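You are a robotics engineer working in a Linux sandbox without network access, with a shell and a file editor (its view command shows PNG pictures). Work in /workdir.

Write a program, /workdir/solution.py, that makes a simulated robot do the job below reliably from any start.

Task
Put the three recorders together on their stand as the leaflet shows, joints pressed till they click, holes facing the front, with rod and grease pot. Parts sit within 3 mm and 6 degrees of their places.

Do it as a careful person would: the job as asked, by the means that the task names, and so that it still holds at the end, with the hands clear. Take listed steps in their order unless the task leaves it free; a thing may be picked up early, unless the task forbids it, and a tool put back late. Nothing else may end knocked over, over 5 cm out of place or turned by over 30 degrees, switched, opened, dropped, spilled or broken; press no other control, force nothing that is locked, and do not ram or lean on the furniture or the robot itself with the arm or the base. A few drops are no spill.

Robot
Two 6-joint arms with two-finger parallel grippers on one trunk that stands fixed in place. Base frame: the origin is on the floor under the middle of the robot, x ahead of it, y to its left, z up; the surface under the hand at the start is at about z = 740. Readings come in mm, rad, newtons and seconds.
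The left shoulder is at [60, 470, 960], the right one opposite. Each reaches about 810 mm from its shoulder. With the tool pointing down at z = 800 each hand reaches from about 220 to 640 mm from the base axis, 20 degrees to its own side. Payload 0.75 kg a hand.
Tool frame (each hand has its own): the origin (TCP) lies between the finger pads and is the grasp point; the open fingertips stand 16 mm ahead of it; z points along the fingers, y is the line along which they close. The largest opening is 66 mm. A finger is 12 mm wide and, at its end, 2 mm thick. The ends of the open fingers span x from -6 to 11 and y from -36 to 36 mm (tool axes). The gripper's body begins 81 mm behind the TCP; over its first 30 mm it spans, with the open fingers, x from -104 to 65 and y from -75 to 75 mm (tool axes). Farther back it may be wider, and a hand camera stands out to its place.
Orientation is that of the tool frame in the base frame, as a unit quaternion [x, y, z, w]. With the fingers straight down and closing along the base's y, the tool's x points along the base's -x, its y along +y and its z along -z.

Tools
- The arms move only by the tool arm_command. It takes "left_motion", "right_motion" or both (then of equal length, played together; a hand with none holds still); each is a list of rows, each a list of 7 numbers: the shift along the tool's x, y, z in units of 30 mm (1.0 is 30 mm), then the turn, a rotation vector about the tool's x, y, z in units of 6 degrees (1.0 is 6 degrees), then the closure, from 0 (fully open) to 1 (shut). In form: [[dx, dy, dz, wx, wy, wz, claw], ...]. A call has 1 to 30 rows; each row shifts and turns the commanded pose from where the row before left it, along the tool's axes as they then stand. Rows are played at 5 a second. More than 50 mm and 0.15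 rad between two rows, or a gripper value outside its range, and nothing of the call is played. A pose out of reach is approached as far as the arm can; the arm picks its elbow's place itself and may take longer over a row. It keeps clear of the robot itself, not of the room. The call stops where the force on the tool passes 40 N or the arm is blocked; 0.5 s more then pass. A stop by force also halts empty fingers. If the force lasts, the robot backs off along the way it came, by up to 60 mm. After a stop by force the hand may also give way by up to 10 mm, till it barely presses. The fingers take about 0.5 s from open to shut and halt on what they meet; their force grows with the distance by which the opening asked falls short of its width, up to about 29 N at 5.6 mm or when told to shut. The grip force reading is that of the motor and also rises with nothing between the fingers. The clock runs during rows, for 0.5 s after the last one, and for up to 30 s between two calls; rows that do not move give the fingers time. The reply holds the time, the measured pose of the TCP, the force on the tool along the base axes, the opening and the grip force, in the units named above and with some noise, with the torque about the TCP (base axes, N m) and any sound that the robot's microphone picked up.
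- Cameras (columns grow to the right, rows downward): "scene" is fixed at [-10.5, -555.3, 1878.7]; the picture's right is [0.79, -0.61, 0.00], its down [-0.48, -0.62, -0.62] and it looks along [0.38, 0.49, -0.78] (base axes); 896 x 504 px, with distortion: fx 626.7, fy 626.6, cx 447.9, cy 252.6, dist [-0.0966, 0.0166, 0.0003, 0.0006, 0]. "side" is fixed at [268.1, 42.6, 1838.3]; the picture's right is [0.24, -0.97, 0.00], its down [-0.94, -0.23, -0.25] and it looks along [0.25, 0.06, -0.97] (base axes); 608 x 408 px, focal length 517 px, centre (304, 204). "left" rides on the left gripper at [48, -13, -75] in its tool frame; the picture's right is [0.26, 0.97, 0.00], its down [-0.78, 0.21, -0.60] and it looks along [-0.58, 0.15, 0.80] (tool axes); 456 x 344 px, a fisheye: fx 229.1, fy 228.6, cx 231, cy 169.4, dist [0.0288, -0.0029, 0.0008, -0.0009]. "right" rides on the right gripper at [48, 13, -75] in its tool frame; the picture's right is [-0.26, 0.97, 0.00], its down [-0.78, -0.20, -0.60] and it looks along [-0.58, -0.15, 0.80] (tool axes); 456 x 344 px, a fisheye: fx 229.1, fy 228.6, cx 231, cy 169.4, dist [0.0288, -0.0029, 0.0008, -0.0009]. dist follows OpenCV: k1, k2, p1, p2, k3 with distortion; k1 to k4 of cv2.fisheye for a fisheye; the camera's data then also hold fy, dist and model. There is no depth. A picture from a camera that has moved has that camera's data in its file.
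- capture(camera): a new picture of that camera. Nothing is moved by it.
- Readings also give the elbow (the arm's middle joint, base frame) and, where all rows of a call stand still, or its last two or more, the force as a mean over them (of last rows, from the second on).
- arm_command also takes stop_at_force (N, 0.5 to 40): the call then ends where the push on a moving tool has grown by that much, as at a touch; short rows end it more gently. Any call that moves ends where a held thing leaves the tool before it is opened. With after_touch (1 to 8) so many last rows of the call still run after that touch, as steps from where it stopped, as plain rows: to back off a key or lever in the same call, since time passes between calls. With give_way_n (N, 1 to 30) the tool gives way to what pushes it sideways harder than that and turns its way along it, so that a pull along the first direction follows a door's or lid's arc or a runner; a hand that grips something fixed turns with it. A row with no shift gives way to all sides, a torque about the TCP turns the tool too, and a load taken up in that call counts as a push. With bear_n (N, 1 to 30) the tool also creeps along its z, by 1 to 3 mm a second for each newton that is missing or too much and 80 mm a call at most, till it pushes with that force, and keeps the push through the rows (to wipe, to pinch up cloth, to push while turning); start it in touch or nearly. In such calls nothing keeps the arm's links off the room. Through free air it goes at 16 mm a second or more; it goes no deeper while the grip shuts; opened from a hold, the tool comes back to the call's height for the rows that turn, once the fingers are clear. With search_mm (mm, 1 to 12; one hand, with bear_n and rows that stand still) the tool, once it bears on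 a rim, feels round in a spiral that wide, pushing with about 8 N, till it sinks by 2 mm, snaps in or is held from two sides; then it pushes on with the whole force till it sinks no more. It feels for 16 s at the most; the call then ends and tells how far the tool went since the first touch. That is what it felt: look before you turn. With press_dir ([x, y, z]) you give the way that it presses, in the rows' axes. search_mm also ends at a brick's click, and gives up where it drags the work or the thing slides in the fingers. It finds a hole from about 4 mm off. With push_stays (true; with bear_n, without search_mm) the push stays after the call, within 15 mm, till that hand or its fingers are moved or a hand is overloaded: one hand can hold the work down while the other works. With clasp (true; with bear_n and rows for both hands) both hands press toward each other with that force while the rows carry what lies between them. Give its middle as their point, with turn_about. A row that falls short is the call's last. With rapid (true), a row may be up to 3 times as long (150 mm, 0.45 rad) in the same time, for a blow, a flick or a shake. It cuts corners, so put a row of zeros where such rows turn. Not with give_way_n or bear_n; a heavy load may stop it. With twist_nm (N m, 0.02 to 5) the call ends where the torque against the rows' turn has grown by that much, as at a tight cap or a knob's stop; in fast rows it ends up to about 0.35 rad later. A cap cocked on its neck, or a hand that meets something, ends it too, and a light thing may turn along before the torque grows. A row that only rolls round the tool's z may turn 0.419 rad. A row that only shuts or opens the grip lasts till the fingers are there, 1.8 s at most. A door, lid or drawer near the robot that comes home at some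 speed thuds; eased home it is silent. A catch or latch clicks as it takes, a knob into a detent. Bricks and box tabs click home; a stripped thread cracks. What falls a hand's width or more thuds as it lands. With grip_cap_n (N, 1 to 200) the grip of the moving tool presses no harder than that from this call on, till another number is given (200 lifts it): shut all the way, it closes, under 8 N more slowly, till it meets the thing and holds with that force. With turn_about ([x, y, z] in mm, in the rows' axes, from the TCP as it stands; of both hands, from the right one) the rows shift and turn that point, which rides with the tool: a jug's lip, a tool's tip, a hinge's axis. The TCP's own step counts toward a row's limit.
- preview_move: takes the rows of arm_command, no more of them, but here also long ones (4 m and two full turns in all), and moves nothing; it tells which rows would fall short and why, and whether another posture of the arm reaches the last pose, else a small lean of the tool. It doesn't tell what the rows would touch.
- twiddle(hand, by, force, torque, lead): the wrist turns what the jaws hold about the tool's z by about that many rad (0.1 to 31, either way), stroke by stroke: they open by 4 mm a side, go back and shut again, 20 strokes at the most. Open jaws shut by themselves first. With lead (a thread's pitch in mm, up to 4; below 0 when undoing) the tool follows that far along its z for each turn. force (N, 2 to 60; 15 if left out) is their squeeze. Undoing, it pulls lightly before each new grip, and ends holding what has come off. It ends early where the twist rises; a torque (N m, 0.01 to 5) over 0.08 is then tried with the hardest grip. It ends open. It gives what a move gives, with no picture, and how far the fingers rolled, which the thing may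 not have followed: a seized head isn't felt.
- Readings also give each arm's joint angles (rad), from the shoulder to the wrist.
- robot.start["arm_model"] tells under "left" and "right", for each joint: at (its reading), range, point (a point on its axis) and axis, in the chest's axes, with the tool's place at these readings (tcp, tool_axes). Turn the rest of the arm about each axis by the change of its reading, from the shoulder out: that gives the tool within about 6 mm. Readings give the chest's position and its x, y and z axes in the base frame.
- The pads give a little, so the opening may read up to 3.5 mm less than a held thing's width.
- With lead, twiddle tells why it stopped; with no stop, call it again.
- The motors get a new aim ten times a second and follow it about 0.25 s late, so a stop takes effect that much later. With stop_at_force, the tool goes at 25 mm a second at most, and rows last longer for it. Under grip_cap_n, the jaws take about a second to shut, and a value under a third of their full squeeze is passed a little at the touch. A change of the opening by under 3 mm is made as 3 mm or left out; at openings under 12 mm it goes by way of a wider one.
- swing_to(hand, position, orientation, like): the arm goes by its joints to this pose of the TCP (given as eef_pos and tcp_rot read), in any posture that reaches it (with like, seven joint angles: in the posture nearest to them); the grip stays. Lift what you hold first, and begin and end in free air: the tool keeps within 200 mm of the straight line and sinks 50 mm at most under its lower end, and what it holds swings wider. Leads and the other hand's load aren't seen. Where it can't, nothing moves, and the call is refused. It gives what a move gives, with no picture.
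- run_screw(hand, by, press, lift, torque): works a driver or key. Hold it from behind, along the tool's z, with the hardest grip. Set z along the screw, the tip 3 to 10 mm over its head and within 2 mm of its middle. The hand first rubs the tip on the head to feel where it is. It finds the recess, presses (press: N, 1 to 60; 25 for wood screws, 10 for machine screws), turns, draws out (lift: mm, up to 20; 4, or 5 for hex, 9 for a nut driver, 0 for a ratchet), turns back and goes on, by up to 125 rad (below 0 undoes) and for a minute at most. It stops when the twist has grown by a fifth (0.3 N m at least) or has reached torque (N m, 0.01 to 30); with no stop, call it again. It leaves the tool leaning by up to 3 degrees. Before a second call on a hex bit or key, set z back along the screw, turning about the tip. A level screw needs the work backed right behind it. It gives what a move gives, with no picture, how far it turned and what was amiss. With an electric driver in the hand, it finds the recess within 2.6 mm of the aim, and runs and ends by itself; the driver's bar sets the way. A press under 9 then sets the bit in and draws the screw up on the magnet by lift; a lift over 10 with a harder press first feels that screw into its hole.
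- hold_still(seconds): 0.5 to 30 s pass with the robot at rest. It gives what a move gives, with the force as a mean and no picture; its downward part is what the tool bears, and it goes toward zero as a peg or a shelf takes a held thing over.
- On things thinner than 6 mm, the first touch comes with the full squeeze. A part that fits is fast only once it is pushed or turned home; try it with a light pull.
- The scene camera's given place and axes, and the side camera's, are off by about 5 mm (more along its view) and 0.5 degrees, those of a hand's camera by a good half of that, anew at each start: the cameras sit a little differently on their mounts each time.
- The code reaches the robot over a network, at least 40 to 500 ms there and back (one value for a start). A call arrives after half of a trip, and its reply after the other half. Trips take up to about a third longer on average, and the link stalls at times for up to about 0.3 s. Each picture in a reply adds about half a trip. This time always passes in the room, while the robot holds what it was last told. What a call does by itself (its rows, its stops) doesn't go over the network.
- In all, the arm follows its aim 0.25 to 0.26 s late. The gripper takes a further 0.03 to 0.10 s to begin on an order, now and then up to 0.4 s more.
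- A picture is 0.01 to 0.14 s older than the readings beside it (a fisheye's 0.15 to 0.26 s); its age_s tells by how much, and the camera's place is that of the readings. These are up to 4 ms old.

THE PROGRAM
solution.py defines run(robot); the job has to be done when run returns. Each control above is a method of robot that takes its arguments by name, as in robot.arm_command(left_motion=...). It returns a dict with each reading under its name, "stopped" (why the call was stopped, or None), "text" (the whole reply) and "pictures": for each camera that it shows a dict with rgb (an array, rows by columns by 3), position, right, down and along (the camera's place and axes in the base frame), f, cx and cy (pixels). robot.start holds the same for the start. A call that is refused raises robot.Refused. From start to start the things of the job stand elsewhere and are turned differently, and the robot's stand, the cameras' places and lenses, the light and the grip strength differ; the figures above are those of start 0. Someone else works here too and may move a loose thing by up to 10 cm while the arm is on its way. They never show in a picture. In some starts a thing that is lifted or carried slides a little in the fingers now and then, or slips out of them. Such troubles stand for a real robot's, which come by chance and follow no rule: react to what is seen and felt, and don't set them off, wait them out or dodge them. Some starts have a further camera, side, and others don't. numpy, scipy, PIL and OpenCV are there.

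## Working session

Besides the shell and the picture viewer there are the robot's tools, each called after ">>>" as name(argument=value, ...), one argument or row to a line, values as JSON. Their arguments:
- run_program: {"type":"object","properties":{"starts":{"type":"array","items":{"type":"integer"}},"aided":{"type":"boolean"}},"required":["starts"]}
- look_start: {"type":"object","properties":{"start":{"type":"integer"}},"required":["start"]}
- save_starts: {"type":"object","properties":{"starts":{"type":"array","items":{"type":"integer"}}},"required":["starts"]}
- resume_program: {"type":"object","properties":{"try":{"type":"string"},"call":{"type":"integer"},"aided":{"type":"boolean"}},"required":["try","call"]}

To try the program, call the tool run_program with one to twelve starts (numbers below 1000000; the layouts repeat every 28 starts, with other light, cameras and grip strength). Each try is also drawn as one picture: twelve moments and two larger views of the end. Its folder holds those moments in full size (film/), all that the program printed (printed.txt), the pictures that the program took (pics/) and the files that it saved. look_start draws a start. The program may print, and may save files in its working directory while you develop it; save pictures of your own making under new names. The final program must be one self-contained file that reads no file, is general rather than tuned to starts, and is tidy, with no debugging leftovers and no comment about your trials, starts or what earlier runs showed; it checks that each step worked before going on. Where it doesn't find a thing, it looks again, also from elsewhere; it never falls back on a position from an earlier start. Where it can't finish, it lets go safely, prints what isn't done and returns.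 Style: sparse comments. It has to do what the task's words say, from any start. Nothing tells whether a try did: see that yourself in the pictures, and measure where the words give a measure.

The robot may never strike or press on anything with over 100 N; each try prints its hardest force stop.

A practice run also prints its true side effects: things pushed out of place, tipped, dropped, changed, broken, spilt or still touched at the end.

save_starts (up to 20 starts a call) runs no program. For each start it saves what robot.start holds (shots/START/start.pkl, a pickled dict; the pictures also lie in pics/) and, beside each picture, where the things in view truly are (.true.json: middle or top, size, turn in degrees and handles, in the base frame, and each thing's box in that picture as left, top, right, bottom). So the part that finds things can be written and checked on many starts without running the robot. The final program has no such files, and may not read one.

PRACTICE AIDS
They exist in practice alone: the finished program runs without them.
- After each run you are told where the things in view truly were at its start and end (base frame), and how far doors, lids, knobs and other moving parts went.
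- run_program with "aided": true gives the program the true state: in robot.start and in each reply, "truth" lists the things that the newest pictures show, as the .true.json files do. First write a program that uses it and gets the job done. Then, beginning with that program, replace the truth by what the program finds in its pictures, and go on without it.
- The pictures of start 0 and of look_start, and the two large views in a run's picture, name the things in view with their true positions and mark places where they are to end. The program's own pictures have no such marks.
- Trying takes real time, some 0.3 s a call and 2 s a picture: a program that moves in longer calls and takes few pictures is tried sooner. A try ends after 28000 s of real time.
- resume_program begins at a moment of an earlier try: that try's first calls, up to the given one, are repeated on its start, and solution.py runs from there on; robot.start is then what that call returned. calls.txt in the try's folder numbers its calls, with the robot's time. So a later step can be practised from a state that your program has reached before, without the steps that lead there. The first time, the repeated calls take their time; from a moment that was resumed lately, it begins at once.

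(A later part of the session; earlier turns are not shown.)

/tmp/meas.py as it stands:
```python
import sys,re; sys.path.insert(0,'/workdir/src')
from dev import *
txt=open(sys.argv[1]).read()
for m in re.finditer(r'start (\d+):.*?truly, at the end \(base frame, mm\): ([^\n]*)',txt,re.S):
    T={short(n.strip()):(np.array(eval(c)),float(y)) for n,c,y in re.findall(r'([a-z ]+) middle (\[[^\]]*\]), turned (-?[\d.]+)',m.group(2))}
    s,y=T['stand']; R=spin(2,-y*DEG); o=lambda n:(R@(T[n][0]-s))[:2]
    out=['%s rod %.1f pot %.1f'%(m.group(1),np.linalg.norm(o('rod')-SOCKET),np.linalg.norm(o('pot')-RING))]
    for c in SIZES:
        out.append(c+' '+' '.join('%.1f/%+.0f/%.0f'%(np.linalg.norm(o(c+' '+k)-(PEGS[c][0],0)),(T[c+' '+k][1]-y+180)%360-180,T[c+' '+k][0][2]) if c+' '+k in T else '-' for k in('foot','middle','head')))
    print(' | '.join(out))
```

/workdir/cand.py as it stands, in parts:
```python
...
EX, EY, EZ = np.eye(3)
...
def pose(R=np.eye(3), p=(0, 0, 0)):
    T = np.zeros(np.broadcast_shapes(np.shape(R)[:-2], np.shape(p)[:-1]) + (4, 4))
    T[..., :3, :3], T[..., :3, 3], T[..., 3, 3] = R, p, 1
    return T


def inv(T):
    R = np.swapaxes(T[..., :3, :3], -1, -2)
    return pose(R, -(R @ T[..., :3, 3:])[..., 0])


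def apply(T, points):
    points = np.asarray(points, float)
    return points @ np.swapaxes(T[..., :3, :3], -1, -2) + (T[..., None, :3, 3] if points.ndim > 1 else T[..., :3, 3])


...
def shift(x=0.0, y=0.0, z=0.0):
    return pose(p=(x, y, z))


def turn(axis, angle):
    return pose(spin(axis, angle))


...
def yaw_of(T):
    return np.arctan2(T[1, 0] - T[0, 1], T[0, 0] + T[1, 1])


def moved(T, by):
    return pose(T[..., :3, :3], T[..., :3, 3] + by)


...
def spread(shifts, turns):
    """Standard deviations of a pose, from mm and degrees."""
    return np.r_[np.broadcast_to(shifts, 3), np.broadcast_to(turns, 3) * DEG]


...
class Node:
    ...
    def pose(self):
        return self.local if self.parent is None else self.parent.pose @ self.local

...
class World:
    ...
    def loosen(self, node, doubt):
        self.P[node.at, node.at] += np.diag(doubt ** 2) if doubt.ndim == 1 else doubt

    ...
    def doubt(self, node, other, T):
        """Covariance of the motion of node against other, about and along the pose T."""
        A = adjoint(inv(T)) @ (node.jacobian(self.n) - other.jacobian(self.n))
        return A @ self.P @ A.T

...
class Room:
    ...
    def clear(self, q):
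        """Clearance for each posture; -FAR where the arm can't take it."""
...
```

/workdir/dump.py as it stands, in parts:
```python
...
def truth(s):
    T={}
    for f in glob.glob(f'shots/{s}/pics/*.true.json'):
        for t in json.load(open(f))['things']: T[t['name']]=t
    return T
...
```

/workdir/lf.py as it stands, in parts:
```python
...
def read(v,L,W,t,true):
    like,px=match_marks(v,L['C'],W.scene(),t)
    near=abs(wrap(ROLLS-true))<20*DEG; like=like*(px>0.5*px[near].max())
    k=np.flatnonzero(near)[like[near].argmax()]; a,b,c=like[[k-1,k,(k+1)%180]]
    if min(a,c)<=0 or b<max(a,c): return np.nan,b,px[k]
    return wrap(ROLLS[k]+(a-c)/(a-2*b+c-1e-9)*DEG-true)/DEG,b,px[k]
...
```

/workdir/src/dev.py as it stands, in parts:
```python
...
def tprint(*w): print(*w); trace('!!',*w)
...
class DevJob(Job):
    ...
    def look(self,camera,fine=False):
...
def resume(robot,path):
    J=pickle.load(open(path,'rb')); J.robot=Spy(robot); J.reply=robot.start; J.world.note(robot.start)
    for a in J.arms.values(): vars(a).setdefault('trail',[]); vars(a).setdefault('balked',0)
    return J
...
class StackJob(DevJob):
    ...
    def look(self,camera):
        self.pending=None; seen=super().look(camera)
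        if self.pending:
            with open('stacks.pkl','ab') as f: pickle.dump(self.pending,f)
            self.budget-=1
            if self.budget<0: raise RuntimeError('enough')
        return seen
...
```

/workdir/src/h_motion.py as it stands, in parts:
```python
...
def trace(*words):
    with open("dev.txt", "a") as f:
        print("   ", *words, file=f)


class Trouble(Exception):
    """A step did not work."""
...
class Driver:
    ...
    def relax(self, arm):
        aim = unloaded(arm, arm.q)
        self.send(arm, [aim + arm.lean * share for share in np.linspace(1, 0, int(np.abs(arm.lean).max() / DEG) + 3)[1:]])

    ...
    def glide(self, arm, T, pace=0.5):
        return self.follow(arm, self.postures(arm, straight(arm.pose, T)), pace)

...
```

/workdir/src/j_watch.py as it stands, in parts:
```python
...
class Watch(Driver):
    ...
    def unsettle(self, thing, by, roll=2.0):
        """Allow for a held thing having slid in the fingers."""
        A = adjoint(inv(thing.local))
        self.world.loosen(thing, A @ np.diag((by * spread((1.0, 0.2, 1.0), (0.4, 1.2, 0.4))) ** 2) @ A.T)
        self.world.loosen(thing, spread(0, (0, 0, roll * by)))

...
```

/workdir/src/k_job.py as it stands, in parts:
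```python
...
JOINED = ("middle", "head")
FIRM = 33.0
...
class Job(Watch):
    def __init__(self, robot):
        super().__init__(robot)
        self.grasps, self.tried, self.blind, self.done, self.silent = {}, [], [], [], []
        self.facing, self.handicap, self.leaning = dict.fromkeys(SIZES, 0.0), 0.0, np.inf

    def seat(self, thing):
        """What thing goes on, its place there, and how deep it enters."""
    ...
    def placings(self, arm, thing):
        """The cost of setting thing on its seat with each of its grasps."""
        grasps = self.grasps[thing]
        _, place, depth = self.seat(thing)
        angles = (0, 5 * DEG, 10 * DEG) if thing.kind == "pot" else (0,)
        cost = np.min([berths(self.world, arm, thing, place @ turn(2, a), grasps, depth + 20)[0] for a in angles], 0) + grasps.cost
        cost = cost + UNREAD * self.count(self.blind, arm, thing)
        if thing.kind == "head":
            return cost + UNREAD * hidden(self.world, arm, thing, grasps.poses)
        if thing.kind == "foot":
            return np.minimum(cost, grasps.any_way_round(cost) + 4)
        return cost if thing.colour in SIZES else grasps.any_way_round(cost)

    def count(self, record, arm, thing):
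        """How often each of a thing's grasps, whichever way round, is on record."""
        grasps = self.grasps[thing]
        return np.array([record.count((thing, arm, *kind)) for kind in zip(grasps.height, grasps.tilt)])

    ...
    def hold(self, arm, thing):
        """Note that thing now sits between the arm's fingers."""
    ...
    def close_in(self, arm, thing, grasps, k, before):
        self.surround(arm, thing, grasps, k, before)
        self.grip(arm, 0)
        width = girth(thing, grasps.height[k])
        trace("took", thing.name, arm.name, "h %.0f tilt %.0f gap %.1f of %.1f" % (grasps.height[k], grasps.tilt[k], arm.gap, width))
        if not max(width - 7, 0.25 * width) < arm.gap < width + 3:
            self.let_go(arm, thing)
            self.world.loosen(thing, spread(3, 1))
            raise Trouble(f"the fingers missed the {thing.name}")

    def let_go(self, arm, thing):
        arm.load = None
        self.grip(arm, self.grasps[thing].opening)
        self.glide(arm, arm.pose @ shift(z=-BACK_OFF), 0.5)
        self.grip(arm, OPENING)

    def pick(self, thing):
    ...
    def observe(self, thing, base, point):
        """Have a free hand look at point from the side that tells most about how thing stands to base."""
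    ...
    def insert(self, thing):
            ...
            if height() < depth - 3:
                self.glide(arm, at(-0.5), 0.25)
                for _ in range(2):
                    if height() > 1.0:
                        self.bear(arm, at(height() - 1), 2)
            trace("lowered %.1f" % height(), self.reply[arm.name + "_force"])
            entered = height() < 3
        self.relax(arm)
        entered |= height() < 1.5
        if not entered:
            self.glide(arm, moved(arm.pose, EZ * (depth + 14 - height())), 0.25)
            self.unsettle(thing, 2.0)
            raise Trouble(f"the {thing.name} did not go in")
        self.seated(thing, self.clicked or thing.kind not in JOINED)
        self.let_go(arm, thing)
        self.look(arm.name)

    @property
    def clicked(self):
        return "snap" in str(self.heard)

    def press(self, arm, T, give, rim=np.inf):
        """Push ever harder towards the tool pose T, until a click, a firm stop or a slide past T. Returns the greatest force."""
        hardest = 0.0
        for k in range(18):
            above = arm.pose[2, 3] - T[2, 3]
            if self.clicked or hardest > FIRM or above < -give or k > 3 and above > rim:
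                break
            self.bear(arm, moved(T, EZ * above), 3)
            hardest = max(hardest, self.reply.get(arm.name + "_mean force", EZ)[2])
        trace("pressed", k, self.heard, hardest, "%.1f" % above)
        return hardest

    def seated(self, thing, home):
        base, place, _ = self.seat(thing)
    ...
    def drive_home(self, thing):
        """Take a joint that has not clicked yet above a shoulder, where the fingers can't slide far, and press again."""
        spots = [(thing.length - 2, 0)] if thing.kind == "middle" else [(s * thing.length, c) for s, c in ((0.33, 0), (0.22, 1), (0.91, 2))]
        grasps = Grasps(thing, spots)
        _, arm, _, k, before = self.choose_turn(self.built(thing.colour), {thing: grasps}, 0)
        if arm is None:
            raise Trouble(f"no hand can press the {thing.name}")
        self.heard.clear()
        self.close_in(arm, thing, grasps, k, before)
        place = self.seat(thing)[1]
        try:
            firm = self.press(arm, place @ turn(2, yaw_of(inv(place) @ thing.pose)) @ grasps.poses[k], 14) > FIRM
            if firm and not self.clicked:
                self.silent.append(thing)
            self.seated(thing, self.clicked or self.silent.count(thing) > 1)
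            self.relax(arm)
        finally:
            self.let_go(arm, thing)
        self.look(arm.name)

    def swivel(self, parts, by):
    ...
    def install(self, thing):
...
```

View /workdir/v/m181.png

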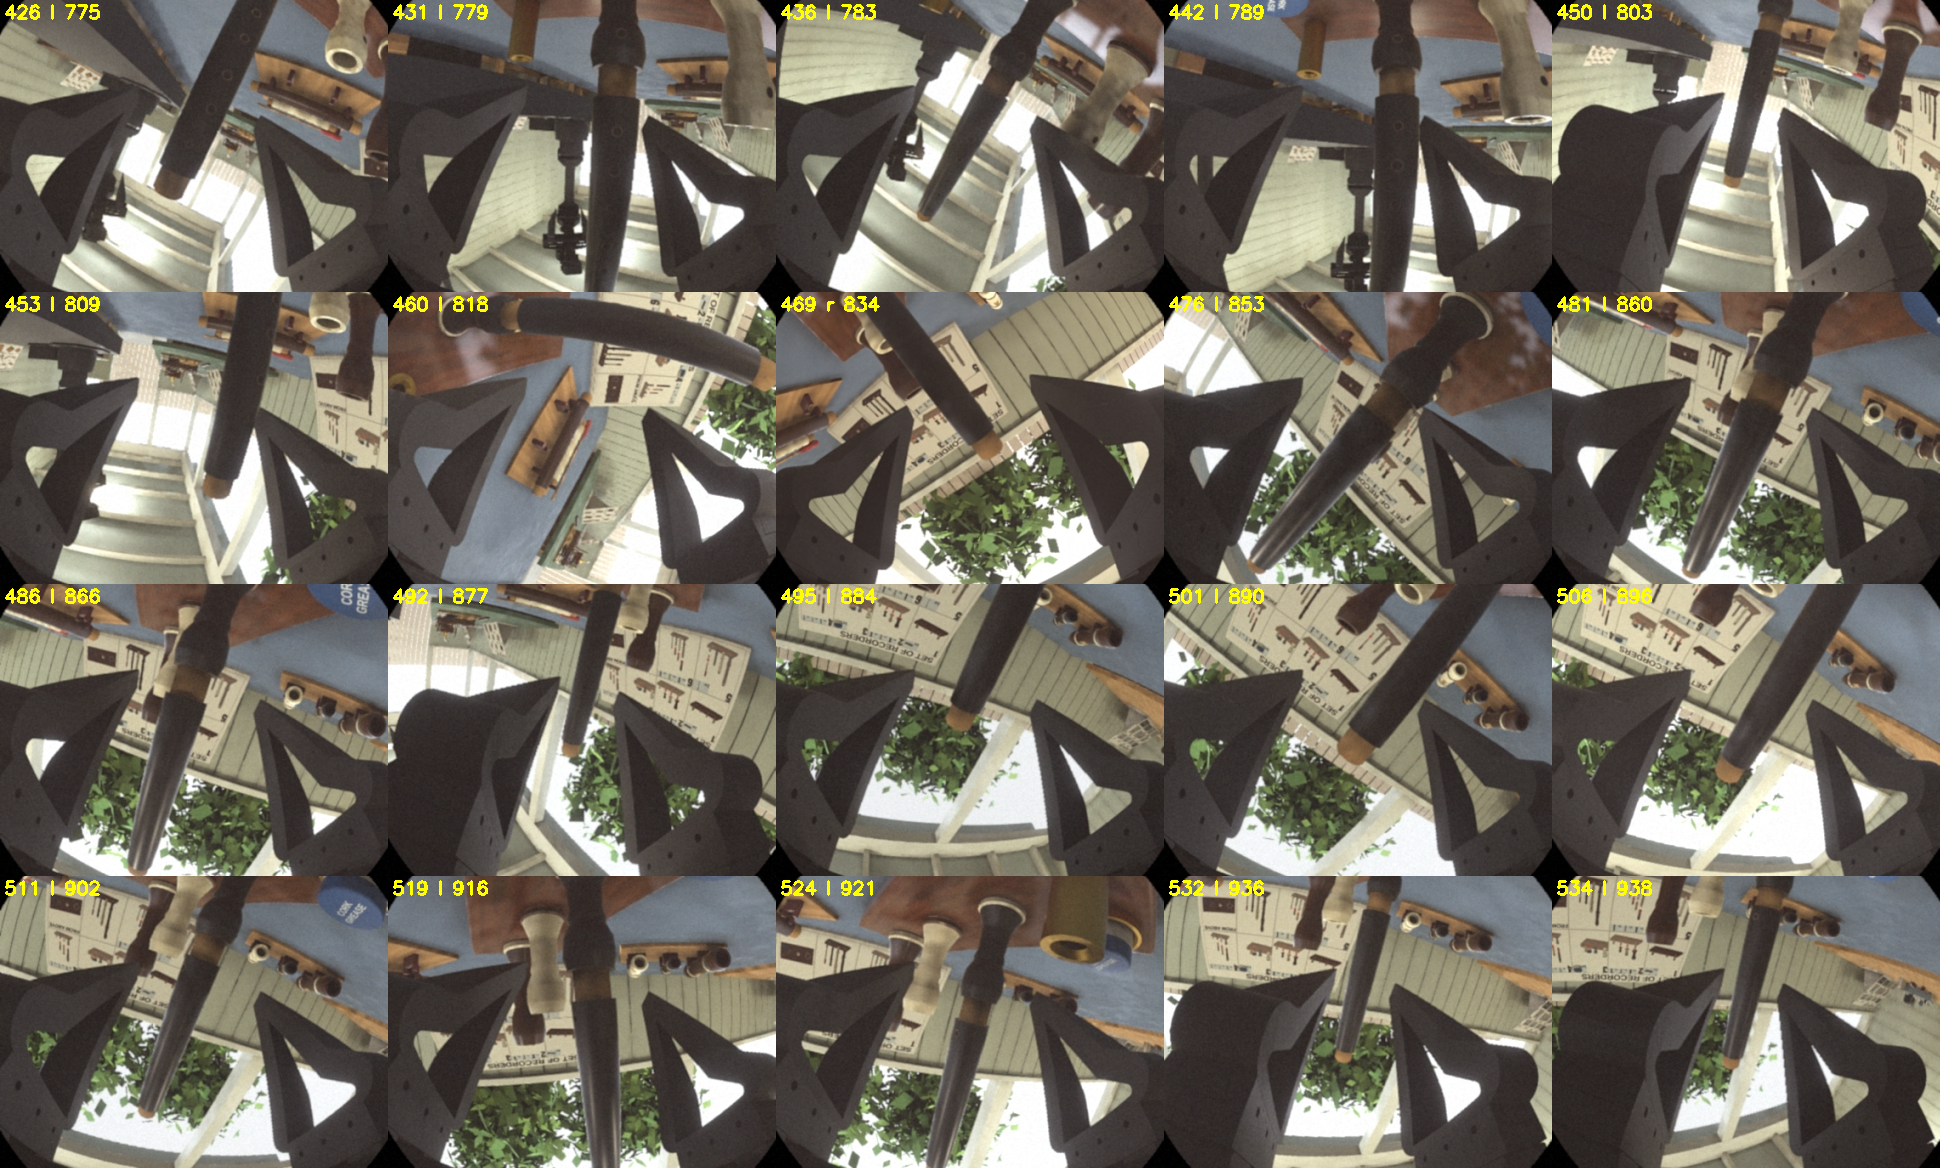

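```bash
cd /workdir && python3 - <<'EOF'
p='src/k_job.py'; s=open(p).read()
def rep(a,b):
    global s
    assert s.count(a)==1,a
    s=s.replace(a,b)
rep('''        self.grasps, self.tried, self.blind, self.done, self.silent = {}, [], [], [], []
''','''        self.grasps, self.tried, self.blind, self.missed, self.done, self.silent = {}, [], [], [], [], []
''')
rep('''            self.world.loosen(thing, spread(3, 1))
            raise Trouble(f"the fingers missed the {thing.name}")
''','''            self.world.loosen(thing, spread(3, 1))
            self.missed.append(thing)
            if thing in self.done and self.missed.count(thing) > 3:
                self.done.remove(thing)
                raise RuntimeError(f"the {thing.name} is no longer on the stand")
            thing.doubted |= thing not in self.done and self.missed.count(thing) > 1
            raise Trouble(f"the fingers missed the {thing.name}")
        self.missed.clear()
''')
rep('''        entered |= height() < 1.5
        if not entered:
            self.glide(arm, moved(arm.pose, EZ * (depth + 14 - height())), 0.25)
            self.unsettle(thing, 2.0)
            raise Trouble(f"the {thing.name} did not go in")
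        self.seated(thing, self.clicked or thing.kind not in JOINED)
        self.let_go(arm, thing)
        self.look(arm.name)
''','''        entered |= height() < 1.5
        if entered and thing.kind in JOINED and not self.clicked:
            entered = self.standing(thing) < depth - 3
        if not entered:
            self.lift_off(thing, depth + 14 - height())
        self.seated(thing, self.clicked or thing.kind not in JOINED)
        self.let_go(arm, thing)
        self.look(arm.name)

    def standing(self, thing):
        """How far a held joint stands above its seat. It may have slid in the fingers, so the cameras have to tell."""
        base, place, depth = self.seat(thing)
        self.world.loosen(thing, spread((0.5, 0.5, depth / 2), (1, 1, 0)))
        self.look(thing.parent.name)
        for _ in range(3):
            self.observe(thing, base, apply(place, EZ * depth))
            if self.world.doubt(thing, base, place)[2, 2] < 1:
                break
        trace("standing %.1f of %.1f" % (apply(inv(self.seat(thing)[1]), thing.pose[:3, 3])[2], depth), np.sqrt(self.world.doubt(thing, base, place)[2, 2]))
        return apply(inv(self.seat(thing)[1]), thing.pose[:3, 3])[2]

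    def lift_off(self, thing, by):
        self.glide(thing.parent, moved(thing.parent.pose, EZ * by), 0.25)
        self.unsettle(thing, 2.0)
        raise Trouble(f"the {thing.name} did not go in")
''')
rep('''        place = self.seat(thing)[1]
        try:
            firm = self.press(arm, place @ turn(2, yaw_of(inv(place) @ thing.pose)) @ grasps.poses[k], 14) > FIRM
            if firm and not self.clicked:
                self.silent.append(thing)
            self.seated(thing, self.clicked or self.silent.count(thing) > 1)
            self.relax(arm)
        finally:
            self.let_go(arm, thing)
        self.look(arm.name)
''','''        _, place, depth = self.seat(thing)
        self.hold(arm, thing)
        firm = self.press(arm, place @ turn(2, yaw_of(inv(place) @ thing.pose)) @ grasps.poses[k], 14) > FIRM
        self.relax(arm)
        if firm and not self.clicked:
            height = self.standing(thing)
            if height > 2:
                self.lift_off(thing, depth + 14 - height)
            self.silent.append(thing)
        self.seated(thing, self.clicked or self.silent.count(thing) > 1)
        self.let_go(arm, thing)
        self.look(arm.name)
''')
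open(p,'w').write(s)
EOF
cat >> src/dev.py <<'EOF'
def rimtest(robot,path):
    J=resume(robot,path); J.missed=[]; J.weak=('brown middle',)
    line_up,press,standing=J.line_up,J.press,J.standing
    state={'black middle':'A','cream middle':'B'}; now=[None]
    def lu(thing):
        place=line_up(thing); now[0]=state.pop(thing.name,None)
        return place@shift(3.0,0,0) if now[0] else place
    def pr(arm,T,give,rim=np.inf):
        return press(arm,T,give,np.inf if now[0] else rim)
    def st(thing):
        if now[0]=='B': now[0]=None; tprint('check skipped'); return 0
        h=standing(thing); tprint('standing',thing.name,round(h,1),'true z',J.robot.truth[thing.name]['centre'][2],'call',J.base+J.robot.n); return h
    J.line_up,J.press,J.standing=lu,pr,st
    try:
        for n in ('black middle','cream middle','brown middle'):
            J.install(J.things[n]); tprint('installed',n,J.robot.truth[n])
    except Exception: traceback.print_exc(file=sys.stdout)
EOF
cat > solution.py <<'EOF'
import sys; sys.path.insert(0,'/workdir/src')
from dev import *
def run(robot): rimtest(robot,'/workdir/runs/052_start161/cp_pot.pkl')
EOF
python3 -c "import sys; sys.path.insert(0,'src'); import dev"; tail -2 runs/052_start161/calls.txt
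```

```text
421 830.3 s arm_command
422 830.5 s capture
```

>>> resume_program(
  try="052_start161",
  call=422,
  aided=true,
)

```text
start 161: the program ran to its end; ended at 1637 s after 526 calls; force stops 0; side effects: none; picture: runs/054_start161/film.png
truly, at the start (base frame, mm): recorder stand middle [501.0, 156.0, 783.0], turned 30.0 degrees; brown foot joint middle [361.0, -323.0, 792.0], turned 110.0 degrees; cream foot joint middle [426.0, 578.0, 776.0], turned -106.0 degrees; black foot joint middle [598.0, -223.0, 767.0], turned -55.0 degrees; cleaning rod middle [426.0, -211.0, 772.0], turned -96.0 degrees; cork grease pot middle [505.0, 529.0, 750.0], turned -80.0 degrees; brown middle joint middle [438.0, -102.0, 772.0], turned -96.0 degrees; brown head joint middle [439.0, 458.0, 772.0], turned -94.0 degrees; cream middle joint middle [432.0, -157.0, 772.0], turned -96.0 degrees; cream head joint middle [429.0, 323.0, 772.0], turned -94.0 degrees; black middle joint middle [443.0, -48.0, 772.0], turned -96.0 degrees; black head joint middle [434.0, 388.0, 772.0], turned -94.0 degrees; long felted rest middle [438.0, -126.0, 756.0], turned -96.0 degrees; short felted rest middle [434.0, 390.0, 755.0], turned -94.0 degrees
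truly, at the end (base frame, mm): recorder stand middle [500.0, 156.0, 783.0], turned 31.0 degrees; brown foot joint middle [425.0, 111.0, 816.0], turned 29.0 degrees; cream foot joint middle [487.0, 148.0, 800.0], turned 32.0 degrees; black foot joint middle [540.0, 180.0, 791.0], turned 37.0 degrees; cleaning rod middle [426.0, -212.0, 772.0], turned -96.0 degrees; cork grease pot middle [597.0, 185.0, 774.0], turned 142.0 degrees; brown middle joint middle [425.0, 111.0, 970.0], turned 29.0 degrees; brown head joint middle [439.0, 458.0, 772.0], turned -94.0 degrees; cream middle joint middle [487.0, 148.0, 904.0], turned 30.0 degrees; cream head joint middle [429.0, 323.0, 772.0], turned -94.0 degrees; black middle joint middle [540.0, 180.0, 870.0], turned 31.0 degrees; black head joint middle [434.0, 388.0, 772.0], turned -94.0 degrees; long felted rest middle [438.0, -127.0, 756.0], turned -96.0 degrees; short felted rest middle [434.0, 390.0, 755.0], turned -94.0 degrees
standing black middle 11.0 true z 880.0 call 269
the black middle did not go in
installed black middle {'name': 'black middle joint', 'centre': [540.0, 180.0, 870.0], 'size': [18.0, 18.0, 123.0], 'yaw': 31.0, 'tilt': 0, 'foot_top_z': [808.0, 931.0]}
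the cream middle did not go in
installed cream middle {'name': 'cream middle joint', 'centre': [487.0, 148.0, 904.0], 'size': [22.0, 22.0, 161.0], 'yaw': 30.0, 'tilt': 1, 'foot_top_z': [823.0, 985.0]}
standing brown middle 6.9 true z 971.0 call 489
Traceback (most recent call last):
  File "/workdir/src/dev.py", line 239, in rimtest
    J.install(J.things[n]); tprint('installed',n,J.robot.truth[n])
    ~~~~~~~~~^^^^^^^^^^^^^
  File "/workdir/src/k_job.py", line 586, in install
    raise Trouble(f"gave up on the {thing.name}")
h_motion.Trouble: gave up on the brown middle
```

```bash
cd /workdir; grep -n "pressed\|took brown middle\|standing\|heard" runs/054_start161/dev.txt | cut -c1-150 | tail -32; python3 - <<'EOF'
p='src/k_job.py'; s=open(p).read()
a='''        self.hold(arm, thing)
        firm = self.press(arm, place @ turn(2, yaw_of(inv(place) @ thing.pose)) @ grasps.poses[k], 14) > FIRM
        self.relax(arm)
        if firm and not self.clicked:
            height = self.standing(thing)
'''
b='''        try:
            firm = self.press(arm, place @ turn(2, yaw_of(inv(place) @ thing.pose)) @ grasps.poses[k], 14) > FIRM
            self.relax(arm)
        except Trouble:
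            self.let_go(arm, thing)
            raise
        if firm and not self.clicked:
            self.hold(arm, thing)
            height = self.standing(thing)
'''
assert s.count(a)==1; open(p,'w').write(s.replace(a,b))
EOF
python3 build.py && mkdir -p old/final6 && cp solution.py old/final6/ && cp -r src old/final6/ && diff old/final5/solution.py solution.py; md5sum solution.py; ls -d runs/*start19[1-4] runs/*start209 2>/dev/null
```

```text
65:    standing 11.0 of 10.7 0.2690012558043886
66:    !! standing black middle 11.0 true z 880.0 call 269
100:    heard snap
101:    pressed 6 ['snap'] 16.1 -0.6
145:    pressed 10 [] 34.14 12.5
178:    heard snap
179:    pressed 7 ['snap'] 17.68 -0.1
188:    took brown middle right h 68 tilt 0 gap 22.8 of 26.1
197:    took brown middle left h 114 tilt 0 gap 24.0 of 27.2
223:    pressed 3 [] 13.1 4.8
226:    standing 6.9 of 16.8 0.9049294593147633
227:    !! standing brown middle 6.9 true z 971.0 call 489
232:    took brown middle left h 226 tilt 0 gap 20.4 of 23.8
233:    pressed 5 [] 12.8 7.2
237:    took brown middle left h 226 tilt 0 gap 20.4 of 23.8
238:    pressed 4 [] 12.61 4.4
243:    took brown middle left h 226 tilt 0 gap 20.4 of 23.8
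244:    pressed 5 [] 13.32 5.9
251:    took brown middle left h 226 tilt 0 gap 20.2 of 23.8
252:    pressed 5 [] 13.24 4.8
258:    took brown middle left h 226 tilt 0 gap 20.4 of 23.8
259:    pressed 5 [] 14.21 4.1
264:    took brown middle left h 226 tilt 0 gap 20.4 of 23.8
265:    pressed 5 [] 14.23 4.0
269:    took brown middle left h 226 tilt 0 gap 20.2 of 23.8
270:    pressed 4 [] 12.78 4.4
274:    took brown middle left h 226 tilt 0 gap 20.4 of 23.8
275:    pressed 5 [] 14.3 4.5
285:    took brown middle left h 226 tilt 0 gap 20.4 of 23.8
286:    pressed 6 [] 12.45 4.1
294:    took brown middle right h 226 tilt 0 gap 20.4 of 23.8
295:    pressed 6 [] 13.92 4.5
/workdir/solution.py 2615 lines, widest 152
1999c1999
<         self.grasps, self.tried, self.blind, self.done, self.silent = {}, [], [], [], []
---
>         self.grasps, self.tried, self.blind, self.missed, self.done, self.silent = {}, [], [], [], [], []
2107a2108,2112
>             self.missed.append(thing)
>             if thing in self.done and self.missed.count(thing) > 3:
>                 self.done.remove(thing)
>                 raise RuntimeError(f"the {thing.name} is no longer on the stand")
>             thing.doubted |= thing not in self.done and self.missed.count(thing) > 1
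2108a2114
>         self.missed.clear()
2343a2350,2351
>         if entered and thing.kind in JOINED and not self.clicked:
>             entered = self.standing(thing) < depth - 3
2345,2347c2353
<             self.glide(arm, moved(arm.pose, EZ * (depth + 14 - height())), 0.25)
<             self.unsettle(thing, 2.0)
<             raise Trouble(f"the {thing.name} did not go in")
---
>             self.lift_off(thing, depth + 14 - height())
2351a2358,2373
>     def standing(self, thing):
>         """How far a held joint stands above its seat. It may have slid in the fingers, so the cameras have to tell."""
>         base, place, depth = self.seat(thing)
>         self.world.loosen(thing, spread((0.5, 0.5, depth / 2), (1, 1, 0)))
>         self.look(thing.parent.name)
>         for _ in range(3):
>             self.observe(thing, base, apply(place, EZ * depth))
>             if self.world.doubt(thing, base, place)[2, 2] < 1:
>                 break
>         return apply(inv(self.seat(thing)[1]), thing.pose[:3, 3])[2]
> 
>     def lift_off(self, thing, by):
>         self.glide(thing.parent, moved(thing.parent.pose, EZ * by), 0.25)
>         self.unsettle(thing, 2.0)
>         raise Trouble(f"the {thing.name} did not go in")
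> 
2399c2421
<         place = self.seat(thing)[1]
---
>         _, place, depth = self.seat(thing)
2402,2404d2423
<             if firm and not self.clicked:
<                 self.silent.append(thing)
<             self.seated(thing, self.clicked or self.silent.count(thing) > 1)
2406c2425
<         finally:
---
>         except Trouble:
2407a2427,2435
>             raise
>         if firm and not self.clicked:
>             self.hold(arm, thing)
>             height = self.standing(thing)
>             if height > 2:
>                 self.lift_off(thing, depth + 14 - height)
>             self.silent.append(thing)
>         self.seated(thing, self.clicked or self.silent.count(thing) > 1)
>         self.let_go(arm, thing)
ef7a79aad4cc27404094014bfb70bd43  solution.py
```

>>> run_program(
  starts=[191,192,193,209],
)

```text
start 191: the program ran to its end; ended at 1355 s after 776 calls; force stops 0; side effects: none; picture: runs/055_start191/film.png
truly, at the start (base frame, mm): recorder stand middle [540.0, 67.0, 783.0], turned -90.0 degrees; brown foot joint middle [391.0, -379.0, 792.0], turned -142.0 degrees; cream foot joint middle [461.0, 504.0, 776.0], turned -117.0 degrees; black foot joint middle [531.0, -400.0, 767.0], turned -43.0 degrees; cleaning rod middle [564.0, -286.0, 772.0], turned -88.0 degrees; cork grease pot middle [441.0, 392.0, 750.0], turned -93.0 degrees; brown middle joint middle [560.0, -177.0, 772.0], turned -88.0 degrees; brown head joint middle [567.0, 386.0, 772.0], turned -86.0 degrees; cream middle joint middle [562.0, -231.0, 772.0], turned -88.0 degrees; cream head joint middle [576.0, 251.0, 772.0], turned -86.0 degrees; black middle joint middle [557.0, -122.0, 772.0], turned -88.0 degrees; black head joint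 middle [571.0, 316.0, 772.0], turned -86.0 degrees; long felted rest middle [563.0, -200.0, 756.0], turned -88.0 degrees; short felted rest middle [571.0, 319.0, 755.0], turned -86.0 degrees
truly, at the end (base frame, mm): recorder stand middle [540.0, 67.0, 783.0], turned -90.0 degrees; brown foot joint middle [540.0, 155.0, 816.0], turned -88.0 degrees; cream foot joint middle [540.0, 82.0, 800.0], turned -88.0 degrees; black foot joint middle [540.0, 21.0, 791.0], turned -88.0 degrees; cleaning rod middle [568.0, -36.0, 876.0], turned -48.0 degrees; cork grease pot middle [516.0, -31.0, 774.0], turned -63.0 degrees; brown middle joint middle [540.0, 155.0, 966.0], turned -91.0 degrees; brown head joint middle [540.0, 154.0, 1148.0], turned -91.0 degrees; cream middle joint middle [540.0, 82.0, 904.0], turned -90.0 degrees; cream head joint middle [540.0, 82.0, 1029.0], turned -90.0 degrees; black middle joint middle [540.0, 21.0, 869.0], turned -91.0 degrees; black head joint middle [540.0, 21.0, 964.0], turned -92.0 degrees
All three recorders, the pot and the rod are in place (the rod's middle 0.7 mm off).

start 192: the program ran to its end; ended at 1251 s after 710 calls; force stops 0; side effects: none; picture: runs/055_start192/film.png
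truly, at the start (base frame, mm): recorder stand middle [467.0, 94.0, 783.0], turned -120.0 degrees; brown foot joint middle [414.0, -340.0, 792.0], turned -95.0 degrees; cream foot joint middle [438.0, 553.0, 776.0], turned -88.0 degrees; black foot joint middle [490.0, -369.0, 767.0], turned -123.0 degrees; cleaning rod middle [557.0, -254.0, 772.0], turned -90.0 degrees; cork grease pot middle [435.0, 403.0, 750.0], turned -70.0 degrees; brown middle joint middle [558.0, -145.0, 772.0], turned -90.0 degrees; brown head joint middle [662.0, 400.0, 772.0], turned -91.0 degrees; cream middle joint middle [557.0, -200.0, 772.0], turned -90.0 degrees; cream head joint middle [660.0, 265.0, 772.0], turned -91.0 degrees; black middle joint middle [557.0, -90.0, 772.0], turned -90.0 degrees; black head joint middle [661.0, 330.0, 772.0], turned -91.0 degrees; long felted rest middle [560.0, -168.0, 756.0], turned -90.0 degrees
truly, at the end (base frame, mm): recorder stand middle [467.0, 94.0, 783.0], turned -120.0 degrees; brown foot joint middle [512.0, 170.0, 816.0], turned -120.0 degrees; cream foot joint middle [475.0, 108.0, 800.0], turned -120.0 degrees; black foot joint middle [444.0, 54.0, 791.0], turned -121.0 degrees; cleaning rod middle [440.0, -9.0, 876.0], turned -41.0 degrees; cork grease pot middle [397.0, 21.0, 774.0], turned 27.0 degrees; brown middle joint middle [512.0, 170.0, 966.0], turned -118.0 degrees; brown head joint middle [512.0, 170.0, 1148.0], turned -121.0 degrees; cream middle joint middle [475.0, 108.0, 904.0], turned -120.0 degrees; cream head joint middle [475.0, 108.0, 1029.0], turned -118.0 degrees; black middle joint middle [444.0, 54.0, 869.0], turned -122.0 degrees; black head joint middle [444.0, 54.0, 964.0], turned -122.0 degrees
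the pot is not where it was
the fingers missed the black head
All three recorders, the pot and the rod are in place (the rod's middle 0.1 mm off).

start 193: the program ran to its end; ended at 1438 s after 800 calls; force stops 0; side effects: none; picture: runs/055_start193/film.png
truly, at the start (base frame, mm): recorder stand middle [486.0, 168.0, 783.0], turned -91.0 degrees; brown foot joint middle [347.0, -310.0, 792.0], turned 58.0 degrees; cream foot joint middle [342.0, 552.0, 776.0], turned -153.0 degrees; black foot joint middle [492.0, -233.0, 767.0], turned -86.0 degrees; cleaning rod middle [428.0, -176.0, 772.0], turned -87.0 degrees; cork grease pot middle [474.0, 549.0, 750.0], turned 124.0 degrees; brown middle joint middle [422.0, -67.0, 772.0], turned -87.0 degrees; brown head joint middle [505.0, 475.0, 772.0], turned -90.0 degrees; cream middle joint middle [424.0, -122.0, 772.0], turned -87.0 degrees; cream head joint middle [505.0, 340.0, 772.0], turned -90.0 degrees; black middle joint middle [419.0, -12.0, 772.0], turned -87.0 degrees; black head joint middle [505.0, 405.0, 772.0], turned -90.0 degrees; long felted rest middle [426.0, -90.0, 756.0], turned -87.0 degrees; short felted rest middle [505.0, 407.0, 755.0], turned -90.0 degrees
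truly, at the end (base frame, mm): recorder stand middle [486.0, 168.0, 783.0], turned -91.0 degrees; brown foot joint middle [487.0, 256.0, 816.0], turned -90.0 degrees; cream foot joint middle [486.0, 184.0, 800.0], turned -91.0 degrees; black foot joint middle [485.0, 122.0, 791.0], turned -90.0 degrees; cleaning rod middle [511.0, 67.0, 877.0], turned -50.0 degrees; cork grease pot middle [460.0, 71.0, 774.0], turned -138.0 degrees; brown middle joint middle [487.0, 256.0, 966.0], turned -92.0 degrees; brown head joint middle [488.0, 256.0, 1149.0], turned -92.0 degrees; cream middle joint middle [486.0, 184.0, 904.0], turned -91.0 degrees; cream head joint middle [486.0, 183.0, 1029.0], turned -92.0 degrees; black middle joint middle [485.0, 122.0, 869.0], turned -90.0 degrees; black head joint middle [485.0, 121.0, 964.0], turned -90.0 degrees
All three recorders, the pot and the rod are in place (the rod's middle 2.2 mm off).

start 209: the program ran to its end; ended at 1482 s after 848 calls; force stops 0; side effects: none; picture: runs/055_start209/film.png
truly, at the start (base frame, mm): recorder stand middle [439.0, 87.0, 783.0], turned 163.0 degrees; brown foot joint middle [465.0, -367.0, 792.0], turned -96.0 degrees; cream foot joint middle [405.0, 424.0, 776.0], turned -113.0 degrees; black foot joint middle [528.0, -401.0, 767.0], turned -118.0 degrees; cleaning rod middle [547.0, -275.0, 772.0], turned -74.0 degrees; cork grease pot middle [477.0, 364.0, 750.0], turned -108.0 degrees; brown middle joint middle [517.0, -170.0, 772.0], turned -74.0 degrees; brown head joint middle [617.0, 374.0, 772.0], turned -71.0 degrees; cream middle joint middle [531.0, -223.0, 772.0], turned -74.0 degrees; cream head joint middle [661.0, 247.0, 772.0],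 turned -71.0 degrees; black middle joint middle [501.0, -117.0, 772.0], turned -74.0 degrees; black head joint middle [640.0, 308.0, 772.0], turned -71.0 degrees; long felted rest middle [526.0, -192.0, 756.0], turned -74.0 degrees; short felted rest middle [639.0, 311.0, 755.0], turned -71.0 degrees
truly, at the end (base frame, mm): recorder stand middle [439.0, 87.0, 783.0], turned 163.0 degrees; brown foot joint middle [523.0, 60.0, 816.0], turned 166.0 degrees; cream foot joint middle [455.0, 82.0, 800.0], turned 162.0 degrees; black foot joint middle [396.0, 100.0, 791.0], turned 165.0 degrees; cleaning rod middle [333.0, 90.0, 876.0], turned -34.0 degrees; cork grease pot middle [352.0, 139.0, 774.0], turned -170.0 degrees; brown middle joint middle [523.0, 61.0, 967.0], turned 163.0 degrees; brown head joint middle [523.0, 61.0, 1148.0], turned 164.0 degrees; cream middle joint middle [455.0, 82.0, 904.0], turned 161.0 degrees; cream head joint middle [455.0, 82.0, 1029.0], turned 164.0 degrees; black middle joint middle [396.0, 100.0, 870.0], turned 165.0 degrees; black head joint middle [395.0, 100.0, 964.0], turned 162.0 degrees
swing_to was refused: it found no way there; nothing moved
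All three recorders, the pot and the rod are in place (the rod's middle 0.5 mm off).
```

```bash
cd /workdir && md5sum solution.py old/final6/solution.py && cat > /tmp/r55.txt <<'EOF'
start 191: truly, at the end (base frame, mm): recorder stand middle [540.0, 67.0, 783.0], turned -90.0 degrees; brown foot joint middle [540.0, 155.0, 816.0], turned -88.0 degrees; cream foot joint middle [540.0, 82.0, 800.0], turned -88.0 degrees; black foot joint middle [540.0, 21.0, 791.0], turned -88.0 degrees; cleaning rod middle [568.0, -36.0, 876.0], turned -48.0 degrees; cork grease pot middle [516.0, -31.0, 774.0], turned -63.0 degrees; brown middle joint middle [540.0, 155.0, 966.0], turned -91.0 degrees; brown head joint middle [540.0, 154.0, 1148.0], turned -91.0 degrees; cream middle joint middle [540.0, 82.0, 904.0], turned -90.0 degrees; cream head joint middle [540.0, 82.0, 1029.0], turned -90.0 degrees; black middle joint middle [540.0, 21.0, 869.0], turned -91.0 degrees; black head joint middle [540.0, 21.0, 964.0], turned -92.0 degrees
start 192: truly, at the end (base frame, mm): recorder stand middle [467.0, 94.0, 783.0], turned -120.0 degrees; brown foot joint middle [512.0, 170.0, 816.0], turned -120.0 degrees; cream foot joint middle [475.0, 108.0, 800.0], turned -120.0 degrees; black foot joint middle [444.0, 54.0, 791.0], turned -121.0 degrees; cleaning rod middle [440.0, -9.0, 876.0], turned -41.0 degrees; cork grease pot middle [397.0, 21.0, 774.0], turned 27.0 degrees; brown middle joint middle [512.0, 170.0, 966.0], turned -118.0 degrees; brown head joint middle [512.0, 170.0, 1148.0], turned -121.0 degrees; cream middle joint middle [475.0, 108.0, 904.0], turned -120.0 degrees; cream head joint middle [475.0, 108.0, 1029.0], turned -118.0 degrees; black middle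 joint middle [444.0, 54.0, 869.0], turned -122.0 degrees; black head joint middle [444.0, 54.0, 964.0], turned -122.0 degrees
start 193: truly, at the end (base frame, mm): recorder stand middle [486.0, 168.0, 783.0], turned -91.0 degrees; brown foot joint middle [487.0, 256.0, 816.0], turned -90.0 degrees; cream foot joint middle [486.0, 184.0, 800.0], turned -91.0 degrees; black foot joint middle [485.0, 122.0, 791.0], turned -90.0 degrees; cleaning rod middle [511.0, 67.0, 877.0], turned -50.0 degrees; cork grease pot middle [460.0, 71.0, 774.0], turned -138.0 degrees; brown middle joint middle [487.0, 256.0, 966.0], turned -92.0 degrees; brown head joint middle [488.0, 256.0, 1149.0], turned -92.0 degrees; cream middle joint middle [486.0, 184.0, 904.0], turned -91.0 degrees; cream head joint middle [486.0, 183.0, 1029.0], turned -92.0 degrees; black middle joint middle [485.0, 122.0, 869.0], turned -90.0 degrees; black head joint middle [485.0, 121.0, 964.0], turned -90.0 degrees
start 209: truly, at the end (base frame, mm): recorder stand middle [439.0, 87.0, 783.0], turned 163.0 degrees; brown foot joint middle [523.0, 60.0, 816.0], turned 166.0 degrees; cream foot joint middle [455.0, 82.0, 800.0], turned 162.0 degrees; black foot joint middle [396.0, 100.0, 791.0], turned 165.0 degrees; cleaning rod middle [333.0, 90.0, 876.0], turned -34.0 degrees; cork grease pot middle [352.0, 139.0, 774.0], turned -170.0 degrees; brown middle joint middle [523.0, 61.0, 967.0], turned 163.0 degrees; brown head joint middle [523.0, 61.0, 1148.0], turned 164.0 degrees; cream middle joint middle [455.0, 82.0, 904.0], turned 161.0 degrees; cream head joint middle [455.0, 82.0, 1029.0], turned 164.0 degrees; black middle joint middle [396.0, 100.0, 870.0], turned 165.0 degrees;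 black head joint middle [395.0, 100.0, 964.0], turned 162.0 degrees
EOF
python3 /tmp/meas.py /tmp/r55.txt; grep -n "^import\|^from\|open(\|truth\|/workdir" solution.py; grep -n "#" solution.py | grep -v -- "-----"
```

```text
ef7a79aad4cc27404094014bfb70bd43  solution.py
ef7a79aad4cc27404094014bfb70bd43  old/final6/solution.py
191 rod 0.5 pot 0.5 | black 0.3/+2/791 0.3/-1/869 0.3/-2/964 | cream 1.0/+2/800 1.0/+0/904 1.0/+0/1029 | brown 0.5/+2/816 0.5/-1/966 1.5/-1/1148
192 rod 0.2 pot 0.3 | black 0.2/-1/791 0.2/-2/869 0.2/-2/964 | cream 0.1/+0/800 0.1/+0/904 0.1/+2/1029 | brown 1.0/+0/816 1.0/+2/966 1.0/-1/1148
193 rod 2.4 pot 1.1 | black 0.4/+1/791 0.4/+1/869 0.7/+1/964 | cream 0.3/+0/800 0.3/+0/904 1.0/-1/1029 | brown 0.7/+1/816 0.7/-1/966 0.7/-1/1149
209 rod 0.3 pot 0.3 | black 1.4/+2/791 1.4/+2/870 0.6/-1/964 | cream 0.8/-1/800 0.8/-2/904 0.8/+1/1029 | brown 1.3/+3/816 0.6/+0/967 0.6/+1/1148
8:import cv2
9:import numpy as np
10:from scipy.spatial import ConvexHull
11:from scipy.spatial.transform import Rotation
243:# Against the light, pale things are in shade and the stand's varnish shines.
508:# Each recorder is the brown one scaled: (across, along).
549:# How far the rims of the holes stand out, in mm.
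588:# What lies on the rests: its place across and along, the radius of its cradles and where they stand.
634:# Balls (x, y, z, radius) that fill a finger, from its tip back, and the rest of the hand.
824:            # A picture's pose is finer than the arm's own reading.
```

View /workdir/runs/055_start209/film.png

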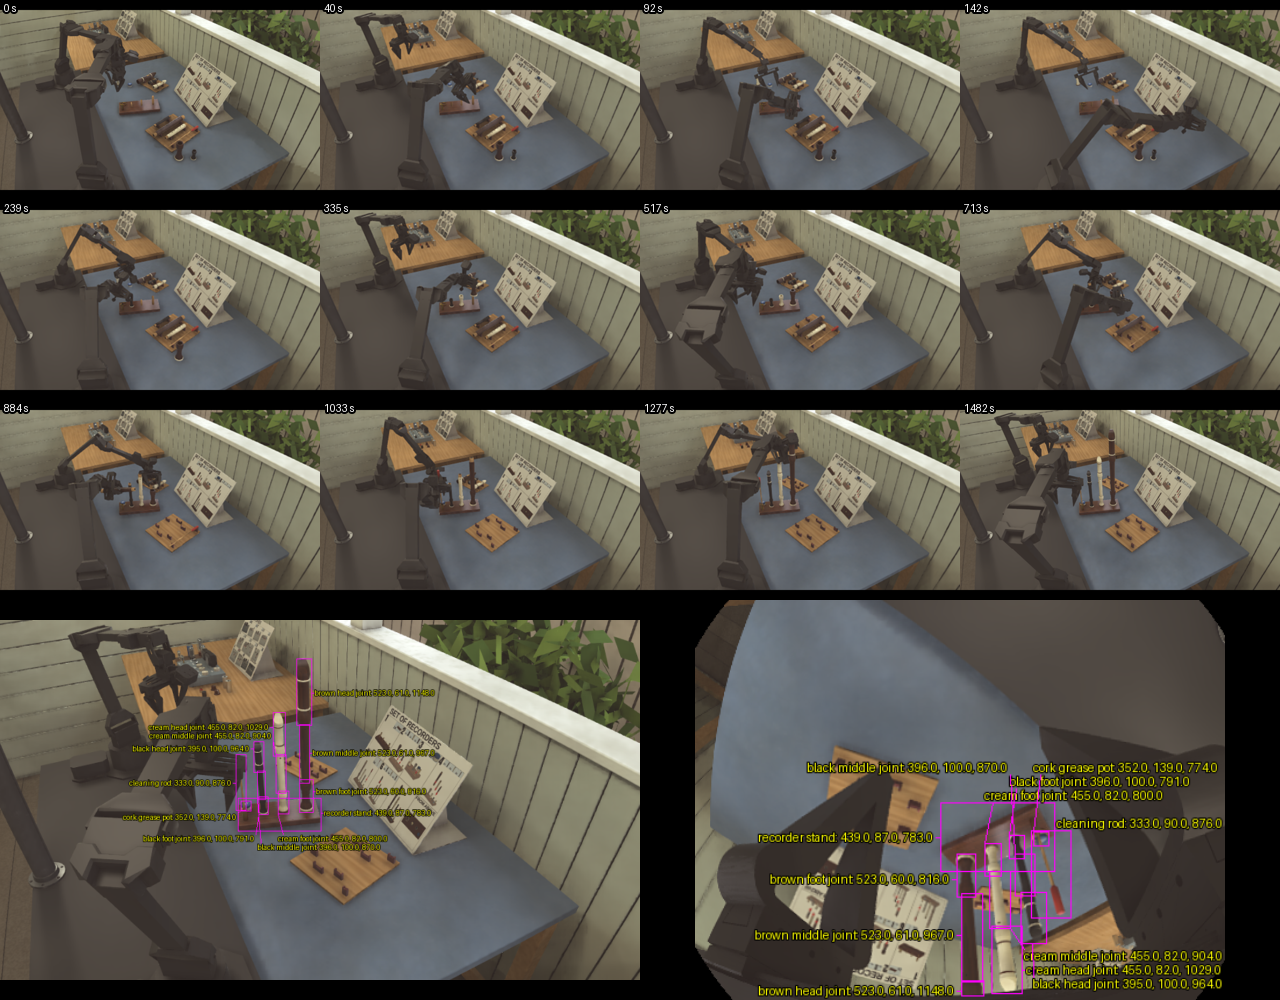

